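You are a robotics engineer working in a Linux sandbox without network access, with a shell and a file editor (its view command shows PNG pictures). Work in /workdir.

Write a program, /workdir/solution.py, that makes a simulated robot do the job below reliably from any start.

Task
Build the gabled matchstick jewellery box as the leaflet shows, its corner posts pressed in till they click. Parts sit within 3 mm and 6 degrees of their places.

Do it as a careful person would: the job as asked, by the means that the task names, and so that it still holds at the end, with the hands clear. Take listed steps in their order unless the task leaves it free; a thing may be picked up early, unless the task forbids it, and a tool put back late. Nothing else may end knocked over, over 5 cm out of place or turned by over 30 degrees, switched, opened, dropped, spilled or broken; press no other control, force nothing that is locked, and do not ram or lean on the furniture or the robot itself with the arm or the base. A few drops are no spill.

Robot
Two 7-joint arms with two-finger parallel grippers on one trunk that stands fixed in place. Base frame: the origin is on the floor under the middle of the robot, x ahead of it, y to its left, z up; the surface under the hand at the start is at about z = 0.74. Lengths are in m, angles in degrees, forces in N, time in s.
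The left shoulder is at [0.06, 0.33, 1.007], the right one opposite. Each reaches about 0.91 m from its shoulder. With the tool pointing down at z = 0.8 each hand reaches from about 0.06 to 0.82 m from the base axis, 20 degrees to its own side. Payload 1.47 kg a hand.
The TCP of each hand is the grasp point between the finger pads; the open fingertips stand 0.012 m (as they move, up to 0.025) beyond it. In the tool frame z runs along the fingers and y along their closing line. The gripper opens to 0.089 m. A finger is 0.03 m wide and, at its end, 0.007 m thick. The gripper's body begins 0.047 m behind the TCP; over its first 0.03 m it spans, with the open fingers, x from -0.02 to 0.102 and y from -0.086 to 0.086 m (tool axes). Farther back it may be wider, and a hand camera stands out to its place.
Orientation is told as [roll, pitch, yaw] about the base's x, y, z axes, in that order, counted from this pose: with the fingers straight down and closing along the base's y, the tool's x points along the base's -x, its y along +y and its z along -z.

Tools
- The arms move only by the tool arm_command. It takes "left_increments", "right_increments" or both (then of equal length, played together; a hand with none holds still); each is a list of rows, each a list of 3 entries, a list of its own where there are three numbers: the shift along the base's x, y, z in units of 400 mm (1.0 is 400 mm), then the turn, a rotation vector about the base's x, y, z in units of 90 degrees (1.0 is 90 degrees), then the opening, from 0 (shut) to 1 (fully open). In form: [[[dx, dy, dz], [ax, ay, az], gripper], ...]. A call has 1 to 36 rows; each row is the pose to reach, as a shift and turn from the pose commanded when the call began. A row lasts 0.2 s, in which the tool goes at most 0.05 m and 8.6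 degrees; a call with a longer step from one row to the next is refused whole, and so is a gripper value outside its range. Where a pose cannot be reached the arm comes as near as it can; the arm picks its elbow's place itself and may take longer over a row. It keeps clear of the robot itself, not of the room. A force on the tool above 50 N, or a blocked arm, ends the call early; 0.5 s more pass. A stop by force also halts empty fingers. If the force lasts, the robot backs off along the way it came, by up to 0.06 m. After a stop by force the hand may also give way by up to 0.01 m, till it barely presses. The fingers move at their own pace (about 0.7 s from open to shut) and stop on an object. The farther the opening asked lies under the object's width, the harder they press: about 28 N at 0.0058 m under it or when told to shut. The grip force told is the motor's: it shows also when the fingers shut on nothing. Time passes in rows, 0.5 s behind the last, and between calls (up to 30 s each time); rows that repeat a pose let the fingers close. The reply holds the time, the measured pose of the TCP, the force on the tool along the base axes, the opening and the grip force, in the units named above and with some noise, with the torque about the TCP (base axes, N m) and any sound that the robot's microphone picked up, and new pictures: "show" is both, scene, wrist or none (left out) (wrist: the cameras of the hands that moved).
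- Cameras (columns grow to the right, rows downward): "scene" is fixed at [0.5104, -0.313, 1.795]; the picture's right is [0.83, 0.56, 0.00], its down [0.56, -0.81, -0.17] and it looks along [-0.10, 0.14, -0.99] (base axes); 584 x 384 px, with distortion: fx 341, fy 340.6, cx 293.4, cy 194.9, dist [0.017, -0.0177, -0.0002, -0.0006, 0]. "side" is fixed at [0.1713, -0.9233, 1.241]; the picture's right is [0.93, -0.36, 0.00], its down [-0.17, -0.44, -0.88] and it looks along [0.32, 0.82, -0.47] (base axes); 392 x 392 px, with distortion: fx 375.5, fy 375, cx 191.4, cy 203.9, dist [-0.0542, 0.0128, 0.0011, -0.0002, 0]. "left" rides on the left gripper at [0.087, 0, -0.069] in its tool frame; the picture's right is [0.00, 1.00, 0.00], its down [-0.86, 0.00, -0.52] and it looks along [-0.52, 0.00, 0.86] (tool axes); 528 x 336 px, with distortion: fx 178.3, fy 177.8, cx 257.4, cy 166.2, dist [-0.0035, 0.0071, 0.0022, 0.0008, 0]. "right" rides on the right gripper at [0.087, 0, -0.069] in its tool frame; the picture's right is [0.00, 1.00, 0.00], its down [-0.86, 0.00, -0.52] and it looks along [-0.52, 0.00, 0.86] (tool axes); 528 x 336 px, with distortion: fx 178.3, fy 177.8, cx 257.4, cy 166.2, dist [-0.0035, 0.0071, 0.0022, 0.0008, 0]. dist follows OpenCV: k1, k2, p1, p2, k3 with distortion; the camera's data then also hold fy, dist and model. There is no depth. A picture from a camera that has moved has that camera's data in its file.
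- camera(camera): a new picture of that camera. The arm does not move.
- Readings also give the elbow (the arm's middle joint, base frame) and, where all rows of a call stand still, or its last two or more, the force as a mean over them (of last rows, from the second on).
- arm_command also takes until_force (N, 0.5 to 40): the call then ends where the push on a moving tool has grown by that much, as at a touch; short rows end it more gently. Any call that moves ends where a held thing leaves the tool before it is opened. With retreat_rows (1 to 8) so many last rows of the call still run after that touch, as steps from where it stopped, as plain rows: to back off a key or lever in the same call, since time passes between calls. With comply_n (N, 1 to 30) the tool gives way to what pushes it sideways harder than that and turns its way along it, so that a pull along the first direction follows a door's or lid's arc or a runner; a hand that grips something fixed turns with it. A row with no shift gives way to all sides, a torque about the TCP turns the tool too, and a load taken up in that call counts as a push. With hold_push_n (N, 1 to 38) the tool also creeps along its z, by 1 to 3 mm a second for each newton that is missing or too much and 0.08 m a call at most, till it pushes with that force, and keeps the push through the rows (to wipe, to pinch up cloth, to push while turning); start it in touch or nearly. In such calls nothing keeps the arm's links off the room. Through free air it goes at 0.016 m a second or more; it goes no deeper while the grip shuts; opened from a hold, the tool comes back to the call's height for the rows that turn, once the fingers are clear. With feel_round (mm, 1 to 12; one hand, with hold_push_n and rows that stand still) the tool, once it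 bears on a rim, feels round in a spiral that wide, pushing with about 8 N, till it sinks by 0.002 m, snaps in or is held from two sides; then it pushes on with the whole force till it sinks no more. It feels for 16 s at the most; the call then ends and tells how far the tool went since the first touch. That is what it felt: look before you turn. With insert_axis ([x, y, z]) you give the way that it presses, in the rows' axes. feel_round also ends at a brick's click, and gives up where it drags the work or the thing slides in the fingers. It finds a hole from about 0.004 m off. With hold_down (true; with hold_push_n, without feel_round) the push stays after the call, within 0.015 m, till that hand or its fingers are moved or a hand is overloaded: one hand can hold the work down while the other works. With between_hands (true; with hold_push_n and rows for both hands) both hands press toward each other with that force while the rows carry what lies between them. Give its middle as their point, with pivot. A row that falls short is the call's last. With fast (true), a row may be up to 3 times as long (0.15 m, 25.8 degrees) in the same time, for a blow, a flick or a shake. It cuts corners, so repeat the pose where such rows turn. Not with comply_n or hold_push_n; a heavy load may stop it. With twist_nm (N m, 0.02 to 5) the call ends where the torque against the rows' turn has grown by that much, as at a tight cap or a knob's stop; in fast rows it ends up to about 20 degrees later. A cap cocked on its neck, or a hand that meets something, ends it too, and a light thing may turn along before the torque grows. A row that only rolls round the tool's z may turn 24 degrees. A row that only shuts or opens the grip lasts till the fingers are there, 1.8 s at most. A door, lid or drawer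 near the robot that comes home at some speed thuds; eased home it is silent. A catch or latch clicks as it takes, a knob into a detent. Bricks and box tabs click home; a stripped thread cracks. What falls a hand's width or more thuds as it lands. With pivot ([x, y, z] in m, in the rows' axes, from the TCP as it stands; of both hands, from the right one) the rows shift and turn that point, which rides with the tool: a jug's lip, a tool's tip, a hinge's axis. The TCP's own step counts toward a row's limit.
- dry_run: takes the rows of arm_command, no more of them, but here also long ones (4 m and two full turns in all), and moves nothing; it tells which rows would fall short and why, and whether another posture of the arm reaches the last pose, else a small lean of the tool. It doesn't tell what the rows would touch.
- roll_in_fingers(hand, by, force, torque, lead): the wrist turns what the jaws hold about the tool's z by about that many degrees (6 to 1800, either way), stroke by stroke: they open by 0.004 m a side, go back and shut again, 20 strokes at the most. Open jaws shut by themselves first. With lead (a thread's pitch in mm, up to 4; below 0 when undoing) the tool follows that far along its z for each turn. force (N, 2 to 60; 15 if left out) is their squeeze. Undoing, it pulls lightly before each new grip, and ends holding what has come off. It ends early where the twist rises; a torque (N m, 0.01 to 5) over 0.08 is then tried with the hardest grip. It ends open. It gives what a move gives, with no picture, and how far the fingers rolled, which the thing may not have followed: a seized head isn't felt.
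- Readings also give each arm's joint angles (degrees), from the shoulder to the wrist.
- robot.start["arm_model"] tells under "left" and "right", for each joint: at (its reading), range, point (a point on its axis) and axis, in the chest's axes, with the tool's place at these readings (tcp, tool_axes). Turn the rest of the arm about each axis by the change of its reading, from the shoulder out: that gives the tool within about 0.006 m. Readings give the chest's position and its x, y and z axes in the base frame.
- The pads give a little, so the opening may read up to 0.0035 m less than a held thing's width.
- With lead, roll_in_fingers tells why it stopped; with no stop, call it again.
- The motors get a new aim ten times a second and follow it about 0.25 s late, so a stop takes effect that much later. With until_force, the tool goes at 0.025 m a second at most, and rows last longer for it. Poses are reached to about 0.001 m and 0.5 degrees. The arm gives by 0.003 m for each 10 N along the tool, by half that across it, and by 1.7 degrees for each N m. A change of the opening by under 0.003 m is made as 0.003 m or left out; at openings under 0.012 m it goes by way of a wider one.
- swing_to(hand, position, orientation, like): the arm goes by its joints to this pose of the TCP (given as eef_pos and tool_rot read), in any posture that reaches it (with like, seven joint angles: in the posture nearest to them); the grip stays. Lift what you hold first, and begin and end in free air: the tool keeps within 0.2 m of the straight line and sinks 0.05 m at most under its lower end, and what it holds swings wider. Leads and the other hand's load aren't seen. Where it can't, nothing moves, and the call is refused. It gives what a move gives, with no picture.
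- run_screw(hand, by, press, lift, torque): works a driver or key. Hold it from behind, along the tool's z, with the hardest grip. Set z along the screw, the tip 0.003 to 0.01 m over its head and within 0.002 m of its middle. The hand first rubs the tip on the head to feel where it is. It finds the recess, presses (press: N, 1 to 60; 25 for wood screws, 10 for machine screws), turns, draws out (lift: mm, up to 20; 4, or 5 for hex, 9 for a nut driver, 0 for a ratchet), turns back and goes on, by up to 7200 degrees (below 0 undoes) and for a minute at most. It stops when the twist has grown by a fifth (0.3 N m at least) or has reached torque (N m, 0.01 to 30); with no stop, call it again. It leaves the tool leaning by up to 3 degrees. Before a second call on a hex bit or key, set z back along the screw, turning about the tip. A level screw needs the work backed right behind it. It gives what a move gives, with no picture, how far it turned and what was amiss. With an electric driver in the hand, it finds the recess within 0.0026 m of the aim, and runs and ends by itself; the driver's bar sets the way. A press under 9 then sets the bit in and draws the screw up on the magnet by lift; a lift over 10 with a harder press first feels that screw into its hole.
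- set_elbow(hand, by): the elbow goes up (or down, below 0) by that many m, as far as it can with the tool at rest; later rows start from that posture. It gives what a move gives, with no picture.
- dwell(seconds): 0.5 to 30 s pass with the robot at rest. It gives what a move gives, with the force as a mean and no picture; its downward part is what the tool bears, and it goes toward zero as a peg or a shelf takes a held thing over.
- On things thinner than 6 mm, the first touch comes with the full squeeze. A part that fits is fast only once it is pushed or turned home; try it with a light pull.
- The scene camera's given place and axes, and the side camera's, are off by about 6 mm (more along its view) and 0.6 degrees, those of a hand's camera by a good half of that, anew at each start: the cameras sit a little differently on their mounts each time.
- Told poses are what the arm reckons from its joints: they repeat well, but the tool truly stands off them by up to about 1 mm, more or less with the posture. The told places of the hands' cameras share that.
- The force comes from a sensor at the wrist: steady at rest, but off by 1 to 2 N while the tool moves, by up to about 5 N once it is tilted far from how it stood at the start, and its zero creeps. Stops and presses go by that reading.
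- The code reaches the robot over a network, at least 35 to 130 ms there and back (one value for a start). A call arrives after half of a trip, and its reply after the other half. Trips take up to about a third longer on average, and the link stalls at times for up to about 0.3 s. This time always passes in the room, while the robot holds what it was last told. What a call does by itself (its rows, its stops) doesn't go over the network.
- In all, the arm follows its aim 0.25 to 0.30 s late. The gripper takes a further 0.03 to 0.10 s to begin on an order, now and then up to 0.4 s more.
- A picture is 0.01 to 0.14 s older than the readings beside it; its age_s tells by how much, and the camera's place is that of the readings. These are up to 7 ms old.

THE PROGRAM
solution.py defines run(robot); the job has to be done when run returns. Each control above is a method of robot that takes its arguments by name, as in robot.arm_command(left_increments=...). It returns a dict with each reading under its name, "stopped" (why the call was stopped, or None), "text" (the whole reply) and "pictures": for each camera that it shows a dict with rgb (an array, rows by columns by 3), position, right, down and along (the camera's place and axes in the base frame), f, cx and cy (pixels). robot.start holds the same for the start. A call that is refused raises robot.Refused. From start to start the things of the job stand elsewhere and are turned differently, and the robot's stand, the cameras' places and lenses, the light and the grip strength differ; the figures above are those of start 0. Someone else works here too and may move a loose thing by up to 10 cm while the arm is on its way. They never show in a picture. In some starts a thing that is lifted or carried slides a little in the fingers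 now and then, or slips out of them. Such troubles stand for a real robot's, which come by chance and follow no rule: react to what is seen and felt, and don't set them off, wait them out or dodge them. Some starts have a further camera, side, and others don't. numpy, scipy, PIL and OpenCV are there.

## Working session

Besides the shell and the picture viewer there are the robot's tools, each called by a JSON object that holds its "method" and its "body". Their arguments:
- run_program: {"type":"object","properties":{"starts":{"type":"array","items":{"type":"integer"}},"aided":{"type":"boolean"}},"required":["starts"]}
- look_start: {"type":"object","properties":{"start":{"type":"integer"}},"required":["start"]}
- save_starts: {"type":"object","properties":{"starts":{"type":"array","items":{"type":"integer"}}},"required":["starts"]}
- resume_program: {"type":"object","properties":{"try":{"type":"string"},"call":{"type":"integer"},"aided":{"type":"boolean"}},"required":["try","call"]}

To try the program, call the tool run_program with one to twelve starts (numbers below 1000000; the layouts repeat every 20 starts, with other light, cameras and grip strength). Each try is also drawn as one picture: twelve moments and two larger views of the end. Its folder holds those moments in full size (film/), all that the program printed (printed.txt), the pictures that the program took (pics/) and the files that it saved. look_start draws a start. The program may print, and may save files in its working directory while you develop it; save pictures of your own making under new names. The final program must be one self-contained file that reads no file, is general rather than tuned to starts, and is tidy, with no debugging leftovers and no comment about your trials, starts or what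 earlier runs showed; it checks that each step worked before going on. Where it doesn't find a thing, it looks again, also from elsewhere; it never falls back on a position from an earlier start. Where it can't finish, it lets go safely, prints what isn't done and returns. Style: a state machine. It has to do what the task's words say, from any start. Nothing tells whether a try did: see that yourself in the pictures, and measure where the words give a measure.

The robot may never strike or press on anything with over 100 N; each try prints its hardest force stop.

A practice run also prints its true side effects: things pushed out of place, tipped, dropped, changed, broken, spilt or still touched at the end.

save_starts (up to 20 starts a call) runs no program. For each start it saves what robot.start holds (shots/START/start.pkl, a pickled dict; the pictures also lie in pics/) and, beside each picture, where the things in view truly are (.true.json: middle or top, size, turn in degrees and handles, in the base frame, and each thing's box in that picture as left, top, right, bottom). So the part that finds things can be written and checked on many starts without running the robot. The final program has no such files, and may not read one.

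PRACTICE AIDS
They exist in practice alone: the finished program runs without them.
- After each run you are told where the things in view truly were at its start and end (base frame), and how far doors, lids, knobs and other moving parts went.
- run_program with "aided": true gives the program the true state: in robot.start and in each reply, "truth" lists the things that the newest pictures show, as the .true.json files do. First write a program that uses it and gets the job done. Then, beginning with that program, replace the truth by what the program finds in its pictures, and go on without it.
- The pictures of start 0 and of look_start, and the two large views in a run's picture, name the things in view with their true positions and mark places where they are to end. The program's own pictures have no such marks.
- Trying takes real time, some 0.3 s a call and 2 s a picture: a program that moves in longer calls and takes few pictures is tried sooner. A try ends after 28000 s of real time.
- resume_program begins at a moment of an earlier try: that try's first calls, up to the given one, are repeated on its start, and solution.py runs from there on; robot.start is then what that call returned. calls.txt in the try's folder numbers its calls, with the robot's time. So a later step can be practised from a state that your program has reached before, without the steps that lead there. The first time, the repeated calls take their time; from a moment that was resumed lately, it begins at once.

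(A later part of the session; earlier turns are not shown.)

```bash
cd /workdir && cat src/35_finding.py
```

```text
# --------------------------------------------------------------------------
# Finding parts: several pictures vote on what fills each small cube of space.
# --------------------------------------------------------------------------

WOODEN, REDDISH, BLUISH, BARE = range(4)
TINT = np.full(len(LIT), WOODEN)
TINT[[RED, VELVET]], TINT[BLUE], TINT[[NOTHING, TABLE, GREEN]] = REDDISH, BLUISH, BARE
FLAT, FREE = np.array([3, 3, 0.1, 0.05, 0.05, 6]), np.array([3, 3, 3, 6, 6, 6])


def tints(rgb):
    """How much each pixel looks like wood, red, blue, or the bare mat or table."""
    def ramp(value, low, high):
        return np.clip((value - low) / (high - low), 0, 1)

    r, g, b = np.moveaxis(rgb, -1, 0)
    warm = ramp((r - b) / (r + b + 10), 0.1, 0.18) * ramp(r - g, -6, 4)
    red = warm * ramp((r - 2 * g + b) / (r + 20), 0.08, 0.35)
    blue = ramp((b - np.maximum(r, g)) / (b + 15), 0.1, 0.3)
    return np.stack([warm - red, red, blue, (1 - np.maximum(warm, blue)) * ramp(g, 12, 24)], -1)


class Stance:
    """A way for a kind of part to lie, with points that tell it: on its marks, its wood, inside it and around it."""

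    def __init__(self, kind, rest, racked):
        def some(points, count):
            return points[random.permutation(len(points))[:count]] @ rest

        self.kind, self.rest, self.racked = kind, rest, racked
        self.period = max(360 / np.sum(kind.likes[:, :3, :3] @ rest[2] @ rest[2] > 0.99), 180 * self.racked)
        solids = kind.solids + (kind.rack.solids if self.racked else [])
        corners = np.vstack([s.corners for s in solids]) @ rest.T
        low, high = corners.min(0), corners.max(0)
        self.foot, self.radius = low[2], np.linalg.norm(high[:2] - low[:2]) / 2
        xs, ys = [np.arange(low[k], high[k], 0.7) for k in (0, 1)]
        tops = np.array([s.tops(pose(rotation=rest), xs, ys) for s in solids])
        surface = np.dstack([*np.meshgrid(xs, ys, indexing="ij"), tops.max(0) - 0.7])
        tint = np.where(np.isfinite(surface[..., 2]), TINT[[s.paint for s in solids]][tops.argmax(0)], BARE)
        mark = BLUISH if (tint == BLUISH).any() else REDDISH
        random = np.random.default_rng(0)
        cloud = random.uniform(np.r_[low[:2] - 9, low[2] + 2], np.r_[high[:2] + 9, high[2] + 2], (8000, 3))
        outside = np.min([(cloud @ rest @ s.normals.T - s.offsets).max(1) for s in solids], 0)
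        hull = ConvexHull(kind.corners).equations
        around = (outside > 4) & (outside < 9) & ((cloud @ rest @ hull[:, :3].T + hull[:, 3]).max(1) > 3)
        self.probes = [(mark, some(surface[tint == mark], 50)), (WOODEN, some(surface[tint == WOODEN], 40)),
                       (BARE, some(cloud[outside < 0], 60)), (BARE, some(cloud[around], 70))]

    def score(self, mean):
        """How well the part is borne out, from 0 to 1, given the mean of a tint over some of its points."""
        mark, wood, inside, around = [mean(tint, points) if len(points) else 0.6 for tint, points in self.probes]
        return (0.3 + 0.7 * np.sqrt(mark)) * (0.4 + 0.6 * wood) * (1 - inside) ** 2 * (0.2 + 0.8 * around)


@functools.cache
def stances(kind, effort):
    """The ways to look for a part: as it is laid out, also on its other sides, or leaning on something."""
    usual = [Stance(kind, kind.rests[0], kind.rack is not None)]
    if effort == 0:
        return usual + [Stance(kind, rest, False) for rest in kind.rests[1:] if kind is FINIAL]
    if effort == 1:
        return usual + [Stance(kind, rest, False) for rest in kind.rests[kind.rack is None:]]
    seen, leaning = [rest[2] for rest in kind.rests], []
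    for rest, tilt in itertools.product(kind.rests, np.vstack([np.outer((30, -30, 60, -60), axis) for axis in (EX, EY)])):
        rotation = turn(tilt) @ rest
        if (kind.likes[:, :3, :3] @ rotation[2] @ np.transpose(seen)).max() < 0.95:
            seen.append(rotation[2])
            leaning.append(Stance(kind, rotation, False))
    return leaning


class Volume:
    """A block of cubes; each has its mean tints over the views, and how bare it looks in the barest."""

    CELL = 2.0

    def __init__(self, views, low, high):
        self.low = np.array(low, float)
        self.size = np.ceil((high - self.low) / self.CELL).astype(int)
        sums = np.zeros((self.size[2], self.size[1], self.size[0], 4), np.float32)
        bare = np.zeros(sums.shape[:-1], np.float32)
        for view in views:
            places = np.stack(np.meshgrid(*[np.arange(n) for n in view.rgb.shape[1::-1]]), -1) - view.centre
            hands = cv2.dilate((draw(view, places[::4, ::4], view.hands)[2] >= 0).astype(np.uint8), np.ones((3, 3)))
            clear = view.inside(places) & (np.kron(hands, np.ones((4, 4)))[:len(places), :places.shape[1]] == 0)
            tint = tints(view.colours(places))
            weight = clear * np.maximum(-unit(view.rays(places))[..., 2] - 0.4, 0)
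            votes = (np.dstack([tint[..., :BARE], np.ones_like(weight)]) * weight[..., None]).astype(np.float32)
            barest = cv2.erode((tint[..., BARE] * (weight > 0)).astype(np.float32), np.ones((3, 3)))
            lens = np.array([[view.f, 0, view.centre[0]], [0, view.f, view.centre[1]], [0, 0, 1]]) @ view.pose[:3, :3].T
            for k in range(self.size[2]):
                layer = lens @ np.column_stack([EX * self.CELL, EY * self.CELL,
                                                self.low + EZ * k * self.CELL - view.eye])
                warp = dict(M=layer, dsize=tuple(self.size[:2]), flags=cv2.INTER_LINEAR | cv2.WARP_INVERSE_MAP)
                sums[k] += cv2.warpPerspective(votes, **warp)
                np.maximum(bare[k], cv2.warpPerspective(barest, **warp), out=bare[k])
        bare[sums[..., BARE] == 0] = 1
        sums /= np.maximum(sums[..., BARE:], 0.4)
        sums[..., BARE] = bare
        self.cubes = np.ascontiguousarray(np.moveaxis(sums, -1, 0))

    def at(self, tint, points):
        index = np.clip(((points - self.low) / self.CELL + 0.5).astype(np.int32), 0, self.size - 1)
        return self.cubes[tint][index[..., 2], index[..., 1], index[..., 0]]

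    def claim(self, body):
        """Takes a known body out of the vote."""
        first = np.clip((body.corners.min(0) - 6 - self.low) // self.CELL, 0, self.size).astype(int)
        last = np.clip((body.corners.max(0) + 8 - self.low) // self.CELL, 0, self.size).astype(int)
        index = np.mgrid[first[0]:last[0], first[1]:last[1], first[2]:last[2]].reshape(3, -1).T
        x, y, z = index[body.shape.holds(carry(inverse(body.pose), self.low + index * self.CELL), 2.5)].T
        self.cubes[:BARE, z, y, x] = 0
        self.cubes[BARE, z, y, x] = np.maximum(self.cubes[BARE, z, y, x], 0.7)

    def guesses(self, stance, levels, count):
        """The best poses of a part that lies flat on one of these levels, by trying every place and turn."""
        @functools.cache
        def layer(tint, k):
            sheet = self.cubes[tint, np.clip(k, 0, self.size[2] - 1)]
            sheet = sheet if tint == BARE else cv2.dilate(sheet, np.ones((3, 3)))
            return np.pad(sheet[::2, ::2], rim, constant_values=tint == BARE)

        def mean(tint, points):
            offsets = np.round(((points - middle) @ rotation.T + EZ * (height - self.low[2])) / self.CELL / (2, 2, 1))
            total = np.zeros((rows, columns), np.float32)
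            for x, y, z in offsets.astype(int) + (rim, rim, 0):
                total += layer(tint, z)[y:y + rows, x:x + columns]
            return total / len(points)

        middle = stance.kind.middle
        rim = int(stance.radius / self.CELL / 2) + 8
        columns, rows = (self.size[:2] + 1) // 2
        peaks = []
        for level, yaw in itertools.product(levels, np.arange(0, stance.period, min(250 / stance.radius, 20))):
            rotation, height = turn(EZ * yaw) @ stance.rest, level - stance.foot + stance.rest[2] @ middle
            scores = stance.score(mean)
            for y, x in np.argwhere((scores == cv2.dilate(scores, np.ones((5, 5)))) & (scores > 0.08)):
                centre = np.r_[self.low[:2] + np.array([x, y]) * 2 * self.CELL, height]
                peaks.append((scores[y, x], Part(stance.kind, pose(centre - rotation @ middle, rotation))))
        chosen = []
        for _, part in sorted(peaks, key=lambda peak: -peak[0])[:600]:
            if len(chosen) < count and not any(same(part, other, 12, 25) for other in chosen):
                chosen.append(part)
        return chosen

    def improve(self, stance, frame, freedom):
        """Climbs from a guess by random steps; returns the score and the pose."""
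        random = np.random.default_rng(0)
        middle = stance.kind.middle
        scale = (freedom > 1) * np.repeat([1, 60 / stance.radius], 3)
        for size in np.repeat([3.0, 2.0, 1.2, 0.7], 3):
            steps = random.normal(size=(100, 6)) * size * scale * (random.random((100, 6)) < 0.6)
            steps[0] = 0
            poses = np.tile(np.eye(4), (len(steps), 1, 1))
            poses[:, :3, :3] = Rotation.from_rotvec(steps[:, 3:], degrees=True).as_matrix() @ frame[:3, :3]
            poses[:, :3, 3] = carry(frame, middle) + steps[:, :3] - poses[:, :3, :3] @ middle
            sunk = np.maximum(TABLE_HEIGHT - carry_all(poses, stance.kind.corners)[..., 2].min(1), 0)
            scores = stance.score(lambda tint, points: self.at(tint, carry_all(poses, points)).mean(1)) - 0.03 * sunk
            frame = poses[scores.argmax()]
        return scores.max(), frame


def astray(part, frame):
    """Distance and angle between a part and a pose, whichever of its like sides it shows."""
    cosine = (np.einsum("kab,ab->k", (part.pose @ part.kind.likes)[:, :3, :3], frame[:3, :3]).max() - 1) / 2
    return np.linalg.norm(part.middle - carry(frame, part.kind.middle)), np.degrees(np.arccos(min(cosine, 1)))


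def same(part, other, distance, angle):
    return all(np.array(astray(part, other.pose)) < (distance, angle))


def overlap(part, other):
    """Whether a good share of the part would lie inside the other body."""
    return other.shape.holds(carry(inverse(other.pose) @ part.pose, part.shape.core)).mean() > 0.15


def confirm(views, bodies, scene, spread, reaches):
    """Fits some bodies, as one, to their edges in the views; returns the share of the first one's edges found."""
    middle = bodies[0].middle
    nearest = sorted(views, key=lambda view: np.linalg.norm(view.eye - middle))[:5]
    others = [body for body in scene if body not in bodies]
    matches = fit(nearest, bodies, others + bodies, [Unknown(bodies, spread, pose(middle))], reaches)
    share, count = support(matches, bodies[0])
    return share * min(count / 20, 1)


def gain(views, part, scene):
    """Where the part would change the colours in the views, how much better it explains them; from -1 to 1."""
    points = carry(part.pose, part.shape.core)
    scene = [body for body in scene if body is not part]
    total, weight = 0.0, 10.0
    for view in views:
        places, depth = view.project(points)
        places = places[(depth > 0) & view.inside(places)]
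        if len(places):
            _, _, owner, paint = draw(view, places, [part] + scene + view.hands)
            seen, rows = tints(view.colours(places[None])[0]), np.flatnonzero(owner == 0)
            with_it, without = TINT[paint[rows]], TINT[draw(view, places, scene)[3][rows]]
            total += np.sum(seen[rows, with_it] - seen[rows, without])
            weight += np.sum(np.where(with_it == without, 0.1, 1))
    return total / weight


def bearing(part, relief):
    """From 0 to 1, how well the part lies on the things beneath it: neither in them nor in the air."""
    sunk = np.mean(relief.headroom(carry(part.pose, part.shape.core), 0) < -2.5)
    borne = relief.headroom(carry(part.pose, part.shape.skin), 2).min() < 4
    return max(1 - 2.5 * sunk, 0) * (1 if borne else 0.6)


def proposals(kind, count, volume, levels, effort, hints):
    """Poses in which a part may lie, each with whether it stands in its rack and how it is free to move."""
    for hint in [hint for hint in hints if hint.kind is kind]:
        yield hint.pose, False, FREE / 2
        yield volume.improve(Stance(kind, hint.pose[:3, :3], False), hint.pose, FREE)[1], False, FREE
    for stance in stances(kind, effort):
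        guesses = volume.guesses(stance, [BOARD_HEIGHT] if stance.racked else levels, 2 * count + 3)
        freedoms = [FLAT] if stance.racked else [FREE] if effort > 1 else [FLAT, FREE]
        for guess, freedom in itertools.product(guesses, freedoms):
            score, frame = volume.improve(stance, guess.pose, freedom)
            if score > 0.1:
                yield frame, stance.racked, freedom


def find(kind, count, proposed, views, scene, relief):
    """Up to `count` parts of a kind that are not yet in the scene, each followed by its rack if it has one."""
    tried = []
    for frame, racked, freedom in proposed:
        bodies = [Part(kind, frame)] + [Body(kind.rack, frame) for _ in range(racked)]
        if not any(same(bodies[0], other[0], 2, 5) for _, other in tried):
            share = confirm(views, bodies, scene, freedom, (4, 3, 2, 1.5))
            better = gain(views, bodies[0], scene)
            merit = (share - 0.06 * (freedom is not FLAT)) * (0.3 + better) * (racked or bearing(bodies[0], relief))
            if share > 0.5 and better > 0.15 and merit > 0.22:
                tried.append((merit, bodies))
            TRACE(kind, merit, share, better, bodies[0])
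    found = []
    for _, bodies in sorted(tried, key=lambda entry: -entry[0]):
        if len(found) < count and not any(overlap(bodies[0], other) for other in scene + sum(found, [])):
            found.append(bodies)
    return found
```

View /workdir/runs/027_start44/063_pick.jpg

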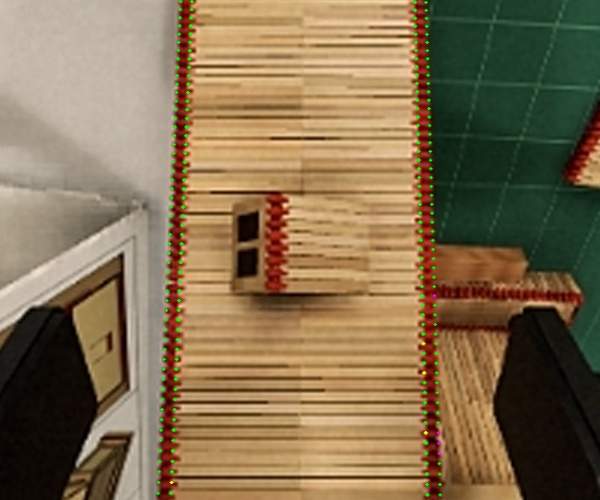

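```bash
cd /workdir && sed -n '/^def match_edges/,$p' src/30_vision.py; cat dev/restbench.py; cat dev/core.py dev/upgrade.py
```

```text
def match_edges(view, body, bodies, reach, spacing):
    """Finds the body's edges in the picture, up to `reach` pixels from where they are expected."""
    edge, share, points, places, depth, tangent = edge_samples(view, body, spacing)
    keep = draw(view, places, bodies)[1] > depth - 0.7
    edge, share, points, places, tangent = [a[keep] for a in (edge, share, points, places, tangent)]
    if not len(edge):
        return None
    normal = tangent[:, ::-1] * (1, -1)
    colour, _, owner, paint = draw(view, places[:, None] + (PROFILE[:, None] + 0.25) * normal[:, None], bodies)
    line = body.shape.edge_line[edge]
    colour[line, 10:12] += GRID_LINE
    lit = view.colours(places[:, None] + PROFILE[WINDOW, None] * normal[:, None]).mean((1, 2))
    colour *= np.clip(1.3 * lit / colour[:, WINDOW].mean((1, 2)), 0.2, 1)[:, None, None]
    expected = cv2.GaussianBlur(colour, (9, 1), 2.0, borderType=cv2.BORDER_REPLICATE) @ CONTRAST.T
    expected = np.diff(expected, axis=1)[:, WINDOW] * np.hanning(16)[1:-1, None] ** 0.5
    strength = np.linalg.norm(expected, axis=(1, 2))
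    own_step = np.linalg.norm((colour[:, 11] - colour[:, 10]) @ CONTRAST.T, axis=1)
    keep = np.where(line, (paint == GREEN).all(1), own_step > 12) & (paint[:, WINDOW] != HAND).all(1)
    keep &= (owner[:, 10:12] == bodies.index(body)).any(1)
    edge, share, points, places, tangent, normal, expected, strength, line = [
        a[keep] for a in (edge, share, points, places, tangent, normal, expected, strength, line)]
    if not len(edge):
        return None
    half = int(reach * 2)
    across = (np.arange(-7 - half, 8 + half)[:, None] * 0.5 + 0.25) * normal[:, None]
    seen = np.mean([view.colours(places[:, None] + across + t * tangent[:, None]) for t in (-1.3, 0, 1.3)], 0)
    slopes = np.lib.stride_tricks.sliding_window_view(np.diff(seen @ CONTRAST.T, axis=1), 14, axis=1)
    response = np.einsum("nsck,nkc->ns", slopes, expected) / strength[:, None]
    energy = np.sqrt(np.einsum("nsck,k->ns", slopes ** 2, np.hanning(16)[1:-1]))
    likeness = response / np.hypot(energy, np.where(line, 0.5, 0.15 * strength + 1.0)[:, None])
    peak = (response[:, 1:-1] >= response[:, :-2]) & (response[:, 1:-1] > response[:, 2:])
    nearness = 1 - 0.15 * (np.arange(1 - half, half) / half) ** 2
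    merit = np.where(peak, likeness[:, 1:-1] * nearness, -1)
    rows, best = np.arange(len(edge)), merit.argmax(1) + 1
    before, top, after = [response[rows, best + k] for k in (-1, 0, 1)]
    shift = (best - half + 0.5 * (before - after) / np.minimum(before - 2 * top + after, -1e-6)) * 0.5
    weight = np.clip((merit.max(1) - 0.5) / 0.35, 0, 1)
    shift[weight == 0] = 0
    return dict(view=view, body=body, edge=edge, share=share, points=carry(inverse(body.pose), points),
                normal=normal, target=np.sum(places * normal, 1) + shift, weight=weight)


def misfit(match):
    """Distances in pixels between the model's edges and those found, and their slopes by a world shift."""
    view = match["view"]
    points = carry(match["body"].pose, match["points"])
    places, depth = view.project(points)
    along = np.sum(places * match["normal"], 1)
    slope = np.c_[view.f * match["normal"], -along] / depth[:, None] @ view.pose[:3, :3].T
    return along - match["target"], slope, points


class Unknown:
    """A rigid move of some bodies or views, in the axes of a frame, with its expected spread."""

    def __init__(self, movers, spread, frame=None):
        self.movers = movers
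        self.frames = [m.pose.copy() if frame is None else frame.copy() for m in movers]
        self.spread = np.array(spread, float)
        self.step = np.zeros(6)
        self.error = self.spread.copy()

    def slopes(self, match, slope, points):
        result = np.zeros((len(points), 6))
        for mover, frame in zip(self.movers, self.frames):
            if mover is match["body"] or mover is match["view"]:
                moment = np.cross(points - carry(frame, self.step[:3]), slope) * np.pi / 180
                result += np.c_[slope @ frame[:3, :3], moment @ frame[:3, :3]] * (1 if mover is match["body"] else -1)
        return result

    def advance(self, change):
        before = twist(self.step)
        self.step = np.r_[self.step[:3] + change[:3], turn_of(turn(change[3:]) @ before[:3, :3])]
        for mover, frame in zip(self.movers, self.frames):
            mover.pose = trued(frame @ twist(self.step) @ inverse(before) @ inverse(frame) @ mover.pose)


def adjust(matches, unknowns, scale):
    """Moves the unknowns till the matched edges fit; `scale` is the misfit in pixels that counts as stray."""
    for tolerance in scale * np.array([2.0, 1.4, 1.0, 1.0]):
        spread = np.concatenate([u.spread for u in unknowns])
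        normal = np.diag(spread ** -2.0)
        pull = np.concatenate([u.step for u in unknowns]) / spread ** 2
        for match in matches:
            residual, slope, points = misfit(match)
            jacobian = np.hstack([u.slopes(match, slope, points) for u in unknowns])
            crowd = np.bincount(match["edge"])[match["edge"]]
            weight = match["weight"] / (1 + (residual / tolerance) ** 2) ** 2 / (0.4 ** 2 + crowd * 0.12 ** 2)
            normal += jacobian.T @ (jacobian * weight[:, None])
            pull += jacobian.T @ (residual * weight)
        covariance = np.linalg.inv(normal)
        for unknown, change, error in zip(unknowns, np.split(-covariance @ pull, len(unknowns)),
                                          np.split(np.sqrt(np.diag(covariance)), len(unknowns))):
            unknown.advance(change)
            unknown.error = error


def fit(views, targets, bodies, unknowns, reaches, settled=()):
    """Fits the unknowns to the edges of the targets and to matches made before; returns the last matches."""
    matches = []
    for reach in reaches:
        matches = [match_edges(view, body, bodies + view.hands, reach, body.shape.spacing)
                   for view in views for body in targets]
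        matches = [m for m in matches if m is not None]
        adjust(matches + list(settled), unknowns, 0.3 * reach)
    return matches


def support(matches, body):
    """The share and the number of the body's edge samples that lie on edges in the pictures."""
    good = [(m["weight"] > 0.3) & (np.abs(misfit(m)[0]) < 0.9) for m in matches if m["body"] is body]
    good = np.concatenate(good) if good else np.zeros(0, bool)
    return good.sum() / max(len(good), 1), int(good.sum())




def evidence(matches, body):
    """The number of the body's edge samples that were found, less a part of those that were not."""
    share, count = support(matches, body)
    return count - 0.45 * count * (1 / share - 1) if count else -np.inf
# restbench.py RUN kind[:a-b]...  what the planner makes of simulated drops
exec(open('/workdir/dev/dropsim.py').read().split("if __name__")[0])
run=sys.argv[1]
for arg in sys.argv[2:]:
    name,_,sel=arg.partition(':'); kind=KINDS[name]
    rests=pickle.load(open(f'/workdir/dev/rests/{run}_{name}.pkl','rb')); tally={}
    for k,(extra,i,f) in enumerate(rests):
        if f is None or sel and str(k) not in sel.split(','): continue
        b=world_at(run,kind,extra); part=b.world.loose[i]; old=part.pose; part.pose=f
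        if astray(part,old)[0]<2 and astray(part,old)[1]<3: tally['back']=tally.get('back',0)+1; continue
        t=time.time(); nxt=b.choose(); job=b.job; res=nxt.__name__
        if res=='approach':
            res=('other ' if job.part is not part else '')+('stop' if job.seat is None else 'relay' if len(job.plans)>1 else 'direct')
            info=' | '.join('%s w%.0f c%.1f lean %.0f/%.0f'%(p.hand.name,p.width,p.cost,lean(p.pick@p.grip),lean(p.put@p.grip)) for p in job.plans)
        elif res=='shove':
            s=next((s for p in b.stuck for s in shoves(b.world.hands,p,b.world.relief(p,()),b.world.board,[])),None); info=str(s and s[-1].round())
            if s is None: res='NOTHING'
        else: info=''
        tally[res]=tally.get(res,0)+1
        if res not in ('direct','other direct') or sel or job.part is not part and not part.flat: print(name,k,(part.middle-b.world.board.pose[:3,3]).round(),'up',f[2,:3],'%.0fs'%(time.time()-t),res,info,flush=True)
    print('==',name,tally,flush=True)
import glob,json,sys,pickle,time
def TRACE(*a): pass
for _f in sorted(glob.glob('/workdir/src/*.py')):
    exec(compile(open(_f).read(),_f,'exec'))
np.set_printoptions(precision=2,suppress=True,linewidth=170)
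def loadpic(path):
    c=json.load(open(path.replace('.png','.json')))
    c['rgb']=cv2.imread(path)[:,:,::-1].copy()
    return c
def overlay(view,matches,scale=3,crop=None,found=True):
    im=cv2.resize(view.rgb.astype(np.uint8)[:,:,::-1],None,fx=scale,fy=scale,interpolation=cv2.INTER_CUBIC)
    for m in matches:
        if m['view'] is not view: continue
        r,_,P=misfit(m);pl=view.project(P)[0]
        a=(view.pixels(pl)+0.5)*scale-0.5;b=(view.pixels(pl-r[:,None]*m['normal'])+0.5)*scale-0.5
        for p,q,w,rr in zip(a,b,m['weight'],r):
            col=(255,0,255) if w<0.3 else (255,255,0) if abs(rr)<0.9 else (0,255,255)
            cv2.circle(im,tuple(np.round(p*16).astype(int)),16,col,-1,cv2.LINE_AA,4)
            if w>=0.3 and found: cv2.line(im,tuple(np.round(p*16).astype(int)),tuple(np.round(q*16).astype(int)),col,1,cv2.LINE_AA,4)
    if crop: im=im[int(crop[1]*scale):int(crop[3]*scale),int(crop[0]*scale):int(crop[2]*scale)]
    return im
def render(view,bodies,step=1):
    H,W=view.rgb.shape[:2]
    u,v=np.meshgrid(np.arange(0,W,step),np.arange(0,H,step))
    K=np.array([[view.scale[0],0,view.centre[0]],[0,view.scale[1],view.centre[1]],[0,0,1]])
    pl=cv2.undistortPoints(np.c_[u.ravel(),v.ravel()].astype(float)[:,None],K,view.dist).reshape(u.shape+(2,))*view.f
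    return draw(view,pl,bodies)[0].astype(np.uint8)[:,:,::-1]
def tile(ims,cols,out='/workdir/v/a.png'):
    H=max(i.shape[0] for i in ims);W=max(i.shape[1] for i in ims)
    ims=[cv2.copyMakeBorder(np.ascontiguousarray(i),0,H-i.shape[0],0,W-i.shape[1],0) for i in ims]
    while len(ims)%cols: ims.append(np.zeros_like(ims[0]))
    cv2.imwrite(out,np.vstack([np.hstack(ims[r:r+cols]) for r in range(0,len(ims),cols)]))
def unproj(view,uv):
    K=np.array([[view.scale[0],0,view.centre[0]],[0,view.scale[1],view.centre[1]],[0,0,1]])
    return cv2.undistortPoints(np.array(uv,float).reshape(-1,1,2),K,view.dist).reshape(-1,2)*view.f
def onplane(view,uv,axis,val):
    d=view.rays(unproj(view,uv));return view.eye+d*((val-view.eye[axis])/d[:,axis])[:,None]
def tri(obs):
    A=np.zeros((3,3));b=np.zeros(3)
    for v,uv in obs:
        d=unit(v.rays(unproj(v,uv))[0]);M=np.eye(3)-np.outer(d,d);A+=M;b+=M@v.eye
    return np.linalg.solve(A,b)
def ortho(view,frame,xr,yr,res):
    xs=np.arange(xr[0],xr[1],res);ys=np.arange(yr[1],yr[0],-res)
    X,Y=np.meshgrid(xs,ys);P=carry(frame,np.stack([X,Y,0*X],-1))
    im=np.clip(view.colours(view.project(P)[0]),0,255).astype(np.uint8)[:,:,::-1].copy()
    st=5 if res<0.12 else 10 if res<0.3 else 20
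    for x in np.arange(np.ceil(xr[0]/st)*st,xr[1],st):
        c=int(round((x-xr[0])/res));cv2.line(im,(c,0),(c,8),(255,255,0));cv2.putText(im,'%d'%x,(c-8,20),0,0.35,(255,255,0),1)
        for y in np.arange(np.ceil(yr[0]/st)*st,yr[1],st): cv2.circle(im,(c,int(round((yr[1]-y)/res))),1,(255,255,0),-1)
    for y in np.arange(np.ceil(yr[0]/st)*st,yr[1],st):
        r=int(round((yr[1]-y)/res));cv2.line(im,(0,r),(8,r),(255,255,0));cv2.putText(im,'%d'%y,(10,r+4),0,0.35,(255,255,0),1)
    return im
# brings pickled states of older runs up to date
for _h in b.world.hands:
    if not hasattr(_h, 'firm'): _h.firm = _h.doubt is not None and bool(_h.doubt[0] < 1)
for _p in b.world.built + b.world.loose + ([b.job.part] if b.job else []):
    if not hasattr(_p, 'seat'):
        _p.seat = None
        if _p in b.world.built[1:]:
            _ss = [(astray(_p, b.frame_of(_s))[0], _i, _s) for _i, _s in enumerate(sum(LEAFLET, [])) if _s.kind is _p.kind] if False else []
            for _s in sum(LEAFLET, []):
                if _s.kind is _p.kind and astray(_p, b.frame_of(_s))[0] < 6: _p.seat = _s
for _k, _v in dict(hints=[], shoved=[], stuck=None, checked=False).items():
    if not hasattr(b, _k): setattr(b, _k, _v)
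```

```bash
cd /workdir && sed -n '/INJECT drop of end/,$p' runs/027_start53/log.txt | grep -v "choose\|measure\|insert\|carrier\|inspect\|grasp\|release\|recover\| width\|align\|verify\|carry $" | cut -c1-170 | head -90
```

```text
    INJECT drop of end wall at [650. 349. 888.] moving [  7. -24.   3.]
    HITCH the end wall has left the fingers
#662 1857s approach end wall left cost 0.3 lean 7/0 w 5 open 21/21 at [630. 292. 789.] to [669. 154. 767.]
    pick end wall share 0.81 col 0.78 off [0.47 0.6  0.  ] [-0.61 -0.77  0.04] shift [0.94 1.05 0.41] true-seen [-0.1 -2.8 -1.1] tilt 6 031_pick.jpg
    slid [-1.14 -0.23  0.14  0.46 -2.98  0.31] 0.9495412844036697 False (0, 0) 190.05
#719 2046s approach end wall left cost 7.7 lean 1/57 w 74 open 90/92 at [691. 410. 766.] to [669.  -5. 767.] RELAY
    pick end wall share 0.89 col 0.89 off [0.52 0.44 0.02] [1.72 2.32 0.18] shift [2.14 1.23 0.09] true-seen [-1.5 -0.4 -0.2] tilt 90 036_pick.jpg
#730 2083s hand_over 
    INJECT drop of end wall at [527.  66. 929.] moving [ 8. 16. 12.]
    HITCH the end wall has left the fingers
#766 2173s survey 
#815 2270s survey 
#875 2430s survey 
#923 2582s survey 
#971 2719s survey 
#1030 2864s survey 
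#1091 3069s approach end wall left cost 5.7 lean 7/40 w 5 open 16/21 at [595. 120. 792.] to [633. 400. 751.] STOP
    pick end wall share 0.49 col 0.27 off [-1.2  -0.51  0.  ] [ 0.19 -0.59  0.  ] shift [0.53 1.   0.8 ]  037_pick.jpg
    HITCH the fingers did not close on the end wall
#1113 3142s survey 
#1161 3259s survey 
#1221 3416s approach end wall left cost 5.6 lean 8/30 w 5 open 12/21 at [595. 121. 792.] to [633. 401. 751.] STOP
    pick end wall share 0.47 col 0.18 off [-1.15 -0.57  0.  ] [ 0.72 -1.26  1.01] shift [0.2  0.8  1.25]  038_pick.jpg
    HITCH the fingers did not close on the end wall
#1244 3484s survey 
#1244 GIVEUP ['end wall'] missing [('end wall', 1)]
#1244 3485s approach lid left cost 0.2 lean 0/0 w 14 open 30/30 at [512.  75. 769.] to [669.  75. 842.]
    pick lid share 0.67 col 0.82 off [-0.04 -0.25 -0.05] [ 0.01 -0.   -0.09] shift [-0.11  1.45 -0.27] true-seen [-1.  -0.2 -0.4] tilt 0 039_pick.jpg
      rss 815
#1293 3622s approach gable left cost 0.4 lean 0/0 w 9 open 25/25 at [531. 351. 778.] to [670. 149. 847.]
    pick gable share 0.93 col 0.71 off [0.11 0.08 0.  ] [-0.   0.  -0.3] shift [ 0.95  1.28 -0.5 ] true-seen [-0.2 -1.   0.3] tilt 0 043_pick.jpg
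    INJECT drop of gable at [534. 349. 848.] moving [11. -8.  5.]
    HITCH the gable has left the fingers
#1330 3711s approach gable left cost 8.0 lean 7/44 w 53 open 69/71 at [505. 350. 766.] to [670. 149. 847.] RELAY
    pick gable share 0.94 col 0.70 off [1.14 0.02 0.06] [-2.48  3.72 -0.76] shift [-0.53  1.35 -0.41] true-seen [-0.8  0.5 -1.5] tilt 89 044_pick.jpg
      #1337 arm_command stopped in row 1 (left hand): the held thing left the tool; the comman []
    HITCH the left hand did not get where it was sent
#1352 3786s approach gable left cost 7.0 lean 5/44 w 53 open 69/71 at [523. 352. 765.] to [670. 149. 847.] RELAY
    pick gable share 0.90 col 0.71 off [1.17 0.43 0.06] [0.64 2.29 0.12] shift [ 1.08  1.13 -0.3 ] true-seen [-0.8 -0.4 -0.3] tilt 90 045_pick.jpg
    HITCH the fingers did not close on the gable
#1374 3858s approach gable left cost 5.7 lean 10/56 w 53 open 60/71 at [530. 351. 765.] to [670. 149. 847.] RELAY
    pick gable share 0.93 col 0.84 off [0.4  0.06 0.07] [ 0.98  1.17 -0.02] shift [ 1.14  1.29 -0.61] true-seen [-0.2 -0.5 -0. ] tilt 90 046_pick.jpg
#1381 3893s hand_over 
#1438 4024s approach gable left cost 0.6 lean 10/10 w 9 open 25/25 at [583. 351. 778.] to [669.   1. 847.]
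    pick gable share 0.92 col 0.73 off [0.24 0.83 0.  ] [-0.    0.   -0.39] shift [ 1.42  1.42 -0.44] true-seen [-0.1 -1.8  0.5] tilt 0 050_pick.jpg
    INJECT drop of gable at [584. 350. 824.] moving [ 13. -13.  13.]
    HITCH the gable has left the fingers
#1469 4091s drag 
    drags left gable [558.4  347.49 761.98] [   4. -120.    0.] [0. 0. 0.] [ 0.16  0.   -0.99] 50
      #1476 arm_command stopped in row 7 (left hand): the force on the tool changed by as much []
    drag True [-1.3  2.6  5. ] [ 0.68  2.12 -0.57]
    drag True [-1.3  2.8  6.2] [ 0.36 -0.18 -0.37]
    drag True [-1.1  1.8  5.1] [-0.75 -0.88 -0.66]
    drag True [-0.2  0.5  1.4] [-0.46 -1.48 -8.86]
#1493 4183s approach gable left cost 4.8 lean 0/57 w 53 open 69/71 at [557. 303. 765.] to [669.   1. 847.] RELAY
    pick gable share 0.91 col 0.88 off [ 0.6  -0.23  0.08] [ 0.41 -0.09 -0.03] shift [-0.16  1.48 -0.33] true-seen [-1.4 -0.3  0.3] tilt 90 051_pick.jpg
#1502 4211s hand_over 
      #1525 swing_to stopped (right hand): the held thing left the tool; the commanded pose ['heard: thud']
    HITCH the gable has left the fingers
#1542 4293s approach gable right cost 0.7 lean 10/10 w 9 open 25/25 at [502. 130. 778.] to [669.   1. 847.]
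    pick gable share 0.98 col 0.80 off [-0.03 -1.27  0.  ] [ 0.   -0.01 -0.03] shift [ 1.96 -0.05 -0.35] true-seen [0.2 1.1 0.4] tilt 0 052_pick.jpg
#1605 4478s approach roof panel left cost 7.9 lean 40/5 w 24 open 40/40 at [ 699. -150.  763.] to [700.  75. 869.]
    pick roof panel share 0.91 col 0.88 off [-0.   -0.06  0.03] [ 0.   -0.    0.19] shift [ 2.38 -0.17  1.05] true-seen [-0.2 -0.1 -0.6] tilt 0 057_pick.jpg
    INJECT drop of roof panel at [ 699. -149.  868.] moving [-0.  0. 25.]
      #1621 arm_command  ['heard: thud']
    HITCH the roof panel has left the fingers
#1641 4553s approach roof panel left cost 8.0 lean 40/5 w 24 open 40/40 at [ 699. -148.  763.] to [700.  75. 869.]
    pick roof panel share 0.92 col 0.89 off [-0.1   0.07  0.03] [0.   0.   0.13] shift [ 2.32 -0.21  0.9 ] true-seen [-0.6 -0.2 -0.7] tilt 0 058_pick.jpg
    INJECT drop of roof panel at [ 698. -148.  899.] moving [-0.  0. 25.]
      #1652 arm_command  ['heard: thud']
    HITCH the roof panel has left the fingers
#1671 4629s approach roof panel left cost 7.9 lean 40/5 w 24 open 40/40 at [ 699. -147.  762.] to [700.  75. 869.]
    pick roof panel share 0.89 col 0.89 off [-0.15 -0.25  0.03] [ 0.   -0.    0.16] shift [ 2.35 -0.23  0.95] true-seen [-0.4  0.5 -0.3] tilt 0 059_pick.jpg
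    slid [-1.99  0.03 -1.7   0.44  5.12 -0.02] 0.8720136518771331 True (np.float64(238.05), np.float64(0.6121323529411765)) 465.25
    slid [-1.92 -0.31 -1.88  0.09  5.89  0.01] 0.8467874794069192 False (np.float64(221.10000000000002), np.float64(0.5911602209944752)) 460.15
      #1723 arm_command  ['left hand out of reach, approached as far as the arm can: row 1 (row 1: the arm is stretched; short by 0.004 m and 7.0 degrees)']
    HITCH the left hand did not get where it was sent
      #1733 arm_command  ['left hand out of reach, approached as far as the arm can: row 1 (row 1: the arm is stretched; short by 0.007 m and 7.0 degrees)']
    HITCH the left hand did not get where it was sent
      #1742 arm_command  ['left hand out of reach, approached as far as the arm can: row 1 (row 1: the arm is stretched; short by 0.009 m and 6.0 degrees)']
    HITCH the left hand did not get where it was sent
      REFUSED swing_to it found no way there; nothing moved
    HITCH there is no way over for the roof panel
      #1750 arm_command  ['left hand out of reach, approached as far as the arm can: row 1 (row 1: the arm is stretched; short by 0.007 m and 0.0 degrees)']
    HITCH the left hand did not get where it was sent
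    slid [-0.81  0.48  0.12  0.    4.4   0.3 ] 0.9646869983948636 False (0, 0) 579.1
#1802 5002s approach roof panel left cost 8.7 lean 40/5 w 24 open 40/40 at [ 698. -147.  762.] to [701.  74. 869.]
    pick roof panel share 0.89 col 0.91 off [ 0.41 -0.05 -0.01] [-0.    0.    0.06] shift [2.95 0.84 0.62] true-seen [-0.7  1.4 -0.3] tilt 0 069_pick.jpg
    slid [  3.07  -1.05  -2.61   0.01 -10.25  -0.23] 0.8098765432098766 True (0, 0) 574.7
      #1839 arm_command  ['left hand out of reach, approached as far as the arm can: row 2 (row 2: the arm is stretched; short by 0.003 m and 5.0 degrees)']
```

```bash
cd /workdir && sed -n '/^#1802/,$p' runs/027_start53/log.txt | grep -v "choose\|carrier\|inspect\|grasp\|recover\| width\|align\|carry $" | cut -c1-190 | head -70
```

```text
#1802 5002s approach roof panel left cost 8.7 lean 40/5 w 24 open 40/40 at [ 698. -147.  762.] to [701.  74. 869.]
    pick roof panel share 0.89 col 0.91 off [ 0.41 -0.05 -0.01] [-0.    0.    0.06] shift [2.95 0.84 0.62] true-seen [-0.7  1.4 -0.3] tilt 0 069_pick.jpg
    measure share 0.77 n 567 slide [-0.4 -1.   0.8  0.1 -0.2 -0. ] off [ 2.46 -0.43 34.93] [ 0.04 -0.3  -0.2 ] true-seen [-0.6  0.  -0.5] tilt 35 070_measure.jpg
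    measure share 0.76 n 542 slide [-0.6 -1.4  0.8  0.1 -0.1  0.1] off [ 0.33 -0.3  11.48] [0.04 0.13 0.03] true-seen [-0.3  0.8 -0.1] tilt 35 071_measure.jpg
#1832 5104s insert 
    insert h 6.70 F [-0.3  0.1  0. ] M [-0.03 -0.03  0.  ] lat [-0.24 -0.18]
    insert h 6.06 F [0.  0.  3.1] M [-0.02 -0.03  0.  ] lat [-0.13 -0.03]
    slid [  3.07  -1.05  -2.61   0.01 -10.25  -0.23] 0.8098765432098766 True (0, 0) 574.7
    measure share 0.81 n 655 slide [ 0.1 -0.  -0.1 -0.  -0.1 -0. ] off [-0.47  0.47 14.14] [ 0.16 -9.9   0.29] true-seen [-0.7  0.2  0.2] tilt 25 072_measure.jpg
      #1839 arm_command  ['left hand out of reach, approached as far as the arm can: row 2 (row 2: the arm is stretched; short by 0.003 m and 5.0 degrees)']
    HITCH the left hand did not get where it was sent
    measure share 0.79 n 491 slide [-0.3 -0.1 -0.3  0.2  0.2  0.1] off [-1.92  1.7  25.67] [-0.39 -4.95  0.57] true-seen [-0.8  0.  -0.4] tilt 30 073_measure.jpg
      #1849 arm_command  ['left hand out of reach, approached as far as the arm can: row 1 (row 1: the arm is stretched; short by 0.006 m and 5.0 degrees)']
    HITCH the left hand did not get where it was sent
      #1852 arm_command  ['left hand out of reach, approached as far as the arm can: row 2 (row 2: the arm is stretched; short by 0.003 m and 0.0 degrees)']
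    HITCH the left hand did not get where it was sent
    HITCH there is no way over for the roof panel
      #1860 arm_command  ['left hand out of reach, approached as far as the arm can: row 1 (row 1: the arm is stretched; short by 0.007 m and 0.0 degrees)']
    HITCH the left hand did not get where it was sent
    measure share 0.91 n 709 slide [ 0.3  0.1 -0.5  0.1  0.4  0.1] off [ 1.7   1.54 21.87] [0.4  0.01 0.03] true-seen [-0.4 -0.2 -0.2] tilt 0 074_measure.jpg
    measure share 0.89 n 711 slide [-0.  -0.  -0.8  0.   0.3  0.1] off [-0.87 -0.34 15.04] [0.22 0.45 0.06] true-seen [-0.8  0.7 -0.3] tilt 1 075_measure.jpg
#1887 5301s insert 
    insert h 9.71 F [-0.1  0.2  0. ] M [-0.03 -0.01 -0.02] lat [-0.09  0.15]
    insert h 8.51 F [-0.2  0.1  0.1] M [-0.02 -0.02  0.  ] lat [-0.18  0.35]
    insert h 4.92 F [-0.1  0.1  0.1] M [-0.02  0.   -0.01] lat [-0.07  0.46]
    insert h 2.51 F [-0.2 -0.1  0.1] M [ 0.01 -0.01  0.01] lat [0.03 0.26]
    insert h -0.18 F [-0.4  0.6  3.1] M [-0.02  0.1  -0.09] lat [ 0.27 -0.08]
#1892 5317s release 
#1909 5359s approach roof panel left cost 8.9 lean 50/15 w 24 open 40/40 at [ 698. -147.  763.] to [700.  74. 869.]
    pick roof panel share 0.97 col 0.89 off [-0.01  0.27  0.01] [-0.   -0.    0.11] shift [ 2.27 -0.43  0.49] true-seen [-0.1 -0.1 -0.6] tilt 0 076_pick.jpg
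    measure share 0.82 n 462 slide [-0.5 -1.2  1.   0.2 -0.2  0.1] off [ 0.62  0.57 35.05] [ 0.4   0.08 -0.01] true-seen [-0.6 -0.6  0.2] tilt 35 077_measure.jpg
    measure share 0.85 n 459 slide [-0.7 -0.8  0.7  0.1 -0.  -0.2] off [-0.32 -0.33 10.79] [-0.23 -0.33  0.17] true-seen [-0.7  0.5  0.5] tilt 35 078_measure.jpg
#1942 5444s insert 
    insert h 7.80 F [-0.3  0.   1.9] M [ 0.    0.03 -0.01] lat [-0.72  0.68]
    slid [-2.51 -0.25 -2.05  0.12  5.73 -0.16] 0.8677839851024208 True (np.float64(408.20000000000005), np.float64(0.8415094339622642)) 422.04999999999995
    measure share 0.88 n 466 slide [ 0.1 -0.3  0.4  0.1 -0.6  0. ] off [-1.1   0.57 14.68] [ 0.21 -4.98 -0.08] true-seen [-0.3  0.5  0.6] tilt 31 079_measure.jpg
    measure share 0.87 n 462 slide [ 0.3  0.1  0.2  0.  -0.3  0. ] off [-0.07 -0.25 12.09] [-0.18 -0.16 -0.14] true-seen [-0.4  0.2  0.1] tilt 36 080_measure.jpg
#1955 5528s insert 
    insert h 7.62 F [-0.3  0.2  1.4] M [-0.03 -0.04  0.  ] lat [ 0.32 -0.41]
    slid [-2.08 -0.13 -2.16 -0.13  6.87 -0.03] 0.9052224371373307 False (0, 0) 433.95
    measure share 0.91 n 471 slide [-0.4 -0.2 -0.6  0.   1.  -0. ] off [ 0.09  0.06 13.88] [-0.01 -7.82 -0.  ] true-seen [-0.6  1.1  0.3] tilt 27 081_measure.jpg
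    measure share 0.88 n 452 slide [-0.6  0.  -0.3  0.1  1.2  0.1] off [ 0.48  0.24 11.16] [ 0.05 -0.33 -0.19] true-seen [-1.1 -0.2 -0. ] tilt 35 082_measure.jpg
#1969 5576s insert 
    insert h 8.99 F [-0.5  0.4  4.3] M [-0.1   0.04  0.  ] lat [ 0.17 -0.9 ]
    slid [-0.58 -0.21 -1.79  0.17  1.65 -0.7 ] 0.8391472868217055 False (np.float64(152.5), np.float64(0.5145631067961165)) 383.65000000000003
    measure share 0.85 n 437 slide [-0.3 -0.1 -0.2  0.   0.4  0.1] off [ 0.02 -0.71 15.31] [-0.08 -0.8   0.93] true-seen [-0.9  0.8 -0.1] tilt 34 083_measure.jpg
    measure share 0.90 n 455 slide [-0.4  0.2 -0.4  0.1  0.5  0.3] off [-0.64 -0.27 12.28] [-0.1  -0.29 -0.21] true-seen [-1.2  0.2 -0.1] tilt 35 084_measure.jpg
      #1981 arm_command  ['left hand out of reach, approached as far as the arm can: row 1 (row 1: the arm is stretched; short by 0.003 m and 0.0 degrees)']
    HITCH the left hand did not get where it was sent
      #1984 arm_command  ['left hand out of reach, approached as far as the arm can: row 2 (row 2: the arm is stretched; short by 0.005 m and 0.0 degrees)']
    HITCH the left hand did not get where it was sent
    slid [-0.77  0.02 -2.31 -0.08  2.8   0.3 ] 0.7935034802784223 False (np.float64(260.45), np.float64(0.7893333333333333)) 289.95000000000005
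    measure share 0.79 n 343 slide [-0.1  0.1 -0.3  0.1  0.4  0.1] off [-4.06  2.06 31.65] [-0.11 -2.86 -0.03] true-seen [-1.5 -0.1 -1.5] tilt 35 085_measure.jpg
      #1994 arm_command  ['left hand out of reach, approached as far as the arm can: row 1 (row 1: the arm is stretched; short by 0.007 m and 3.0 degrees)']
    HITCH the left hand did not get where it was sent
      #1997 arm_command  ['left hand out of reach, approached as far as the arm can: row 2 (row 2: the arm is stretched; short by 0.006 m and 0.0 degrees)']
    HITCH the left hand did not get where it was sent
    HITCH there is no way over for the roof panel
      #2005 arm_command  ['left hand out of reach, approached as far as the arm can: row 1 (row 1: the arm is stretched; short by 0.006 m and 0.0 degrees)']
    HITCH the left hand did not get where it was sent
#2007 5668s abandon 
      #2008 arm_command stopped in row 10 (left hand): the force on the tool changed by as muc []
#2025 5743s drag 
#2025 5743s shove 
#2040 5820s survey 
#2104 6038s drag 
#2104 6039s shove 
#2118 6085s drag 
#2118 6085s shove 
#2131 6132s drag 
```

```bash
cd /workdir && python -c "
import cv2,numpy as np
ims=[cv2.imread('runs/027_start53/%s'%f) for f in ('071_measure.jpg','082_measure.jpg')]
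W=max(i.shape[1] for i in ims)
cv2.imwrite('v/a.png',np.vstack([cv2.copyMakeBorder(i,0,0,0,W-i.shape[1],0) for i in ims]))"; sed -n '/^#1293/,/^#1605/p' runs/027_start53/log.txt | grep "verify \|insert h" | cut -c1-190; tail -32 runs/027_start53/printed.txt | cut -c1-200
```

```text
    insert h 5.66 F [ 0.1 -0.1  0. ] M [0.   0.   0.02] lat [ 0.11 -0.02]
    insert h 3.86 F [ 0.3 -0.1 -0.1] M [-0.01  0.02  0.02] lat [0.11 0.11]
    insert h 0.66 F [ 0.2 -0.1 -0.1] M [0.   0.01 0.02] lat [0.12 0.08]
    insert h -0.90 F [0.9 0.1 2.9] M [-0.01 -0.01  0.02] lat [ 0.25 -0.  ]
#1435 4021s verify 
    verify gable share 0.90 col 0.00 off [-0.28  0.16 -0.58] [0.37 0.01 0.14] shift [ 0.79 -1.12 -0.26] true-seen [-0.6 -0.5  0.9] tilt 0 049_verify.jpg
    insert h 6.65 F [0.4 0.1 0.9] M [-0.04  0.06 -0.02] lat [-0.42  0.2 ]
    insert h 6.45 F [0.5 0.1 3.1] M [-0.06  0.21 -0.01] lat [-0.5  0.2]
    insert h 5.92 F [ 0.1 -0.1  0.4] M [0.03 0.01 0.  ] lat [ 0.27 -0.42]
    insert h 3.82 F [-0.1 -0.3  0.3] M [0.03 0.   0.01] lat [ 0.26 -0.33]
    insert h 1.12 F [ 0.2 -0.2  0.2] M [0.02 0.04 0.01] lat [ 0.36 -0.13]
    insert h 0.31 F [ 0.2 -0.1  3.1] M [-0.02  0.2   0.  ] lat [ 0.41 -0.06]
#1602 4473s verify 
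    verify gable share 0.85 col 0.00 off [-0.01  0.04 -0.38] [0.23 0.42 0.12] shift [ 1.78  0.79 -0.21] true-seen [-1.  -0.2  0.4] tilt 0 056_verify.jpg
Hitch: the end wall has left the fingers.
Hitch: the end wall has left the fingers.
Hitch: the fingers did not close on the end wall.
Hitch: the fingers did not close on the end wall.
GIVEUP #1244 ['end wall']
Hitch: the gable has left the fingers.
Hitch: the left hand did not get where it was sent.
Hitch: the fingers did not close on the gable.
Hitch: the gable has left the fingers.
Hitch: the gable has left the fingers.
Hitch: the roof panel has left the fingers.
Hitch: the roof panel has left the fingers.
Hitch: the left hand did not get where it was sent.
Hitch: the left hand did not get where it was sent.
Hitch: the left hand did not get where it was sent.
Hitch: there is no way over for the roof panel.
Hitch: the left hand did not get where it was sent.
Hitch: the left hand did not get where it was sent.
Hitch: the left hand did not get where it was sent.
Hitch: the left hand did not get where it was sent.
Hitch: there is no way over for the roof panel.
Hitch: the left hand did not get where it was sent.
Hitch: the left hand did not get where it was sent.
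Hitch: the left hand did not get where it was sent.
Hitch: the left hand did not get where it was sent.
Hitch: the left hand did not get where it was sent.
Hitch: there is no way over for the roof panel.
Hitch: the left hand did not get where it was sent.
The gable has left its place.
GIVEUP #2198 ['gable']
Not done: gable, roof panel, roof panel, ridge
END #2200 6398s hitches 30 left 4
```

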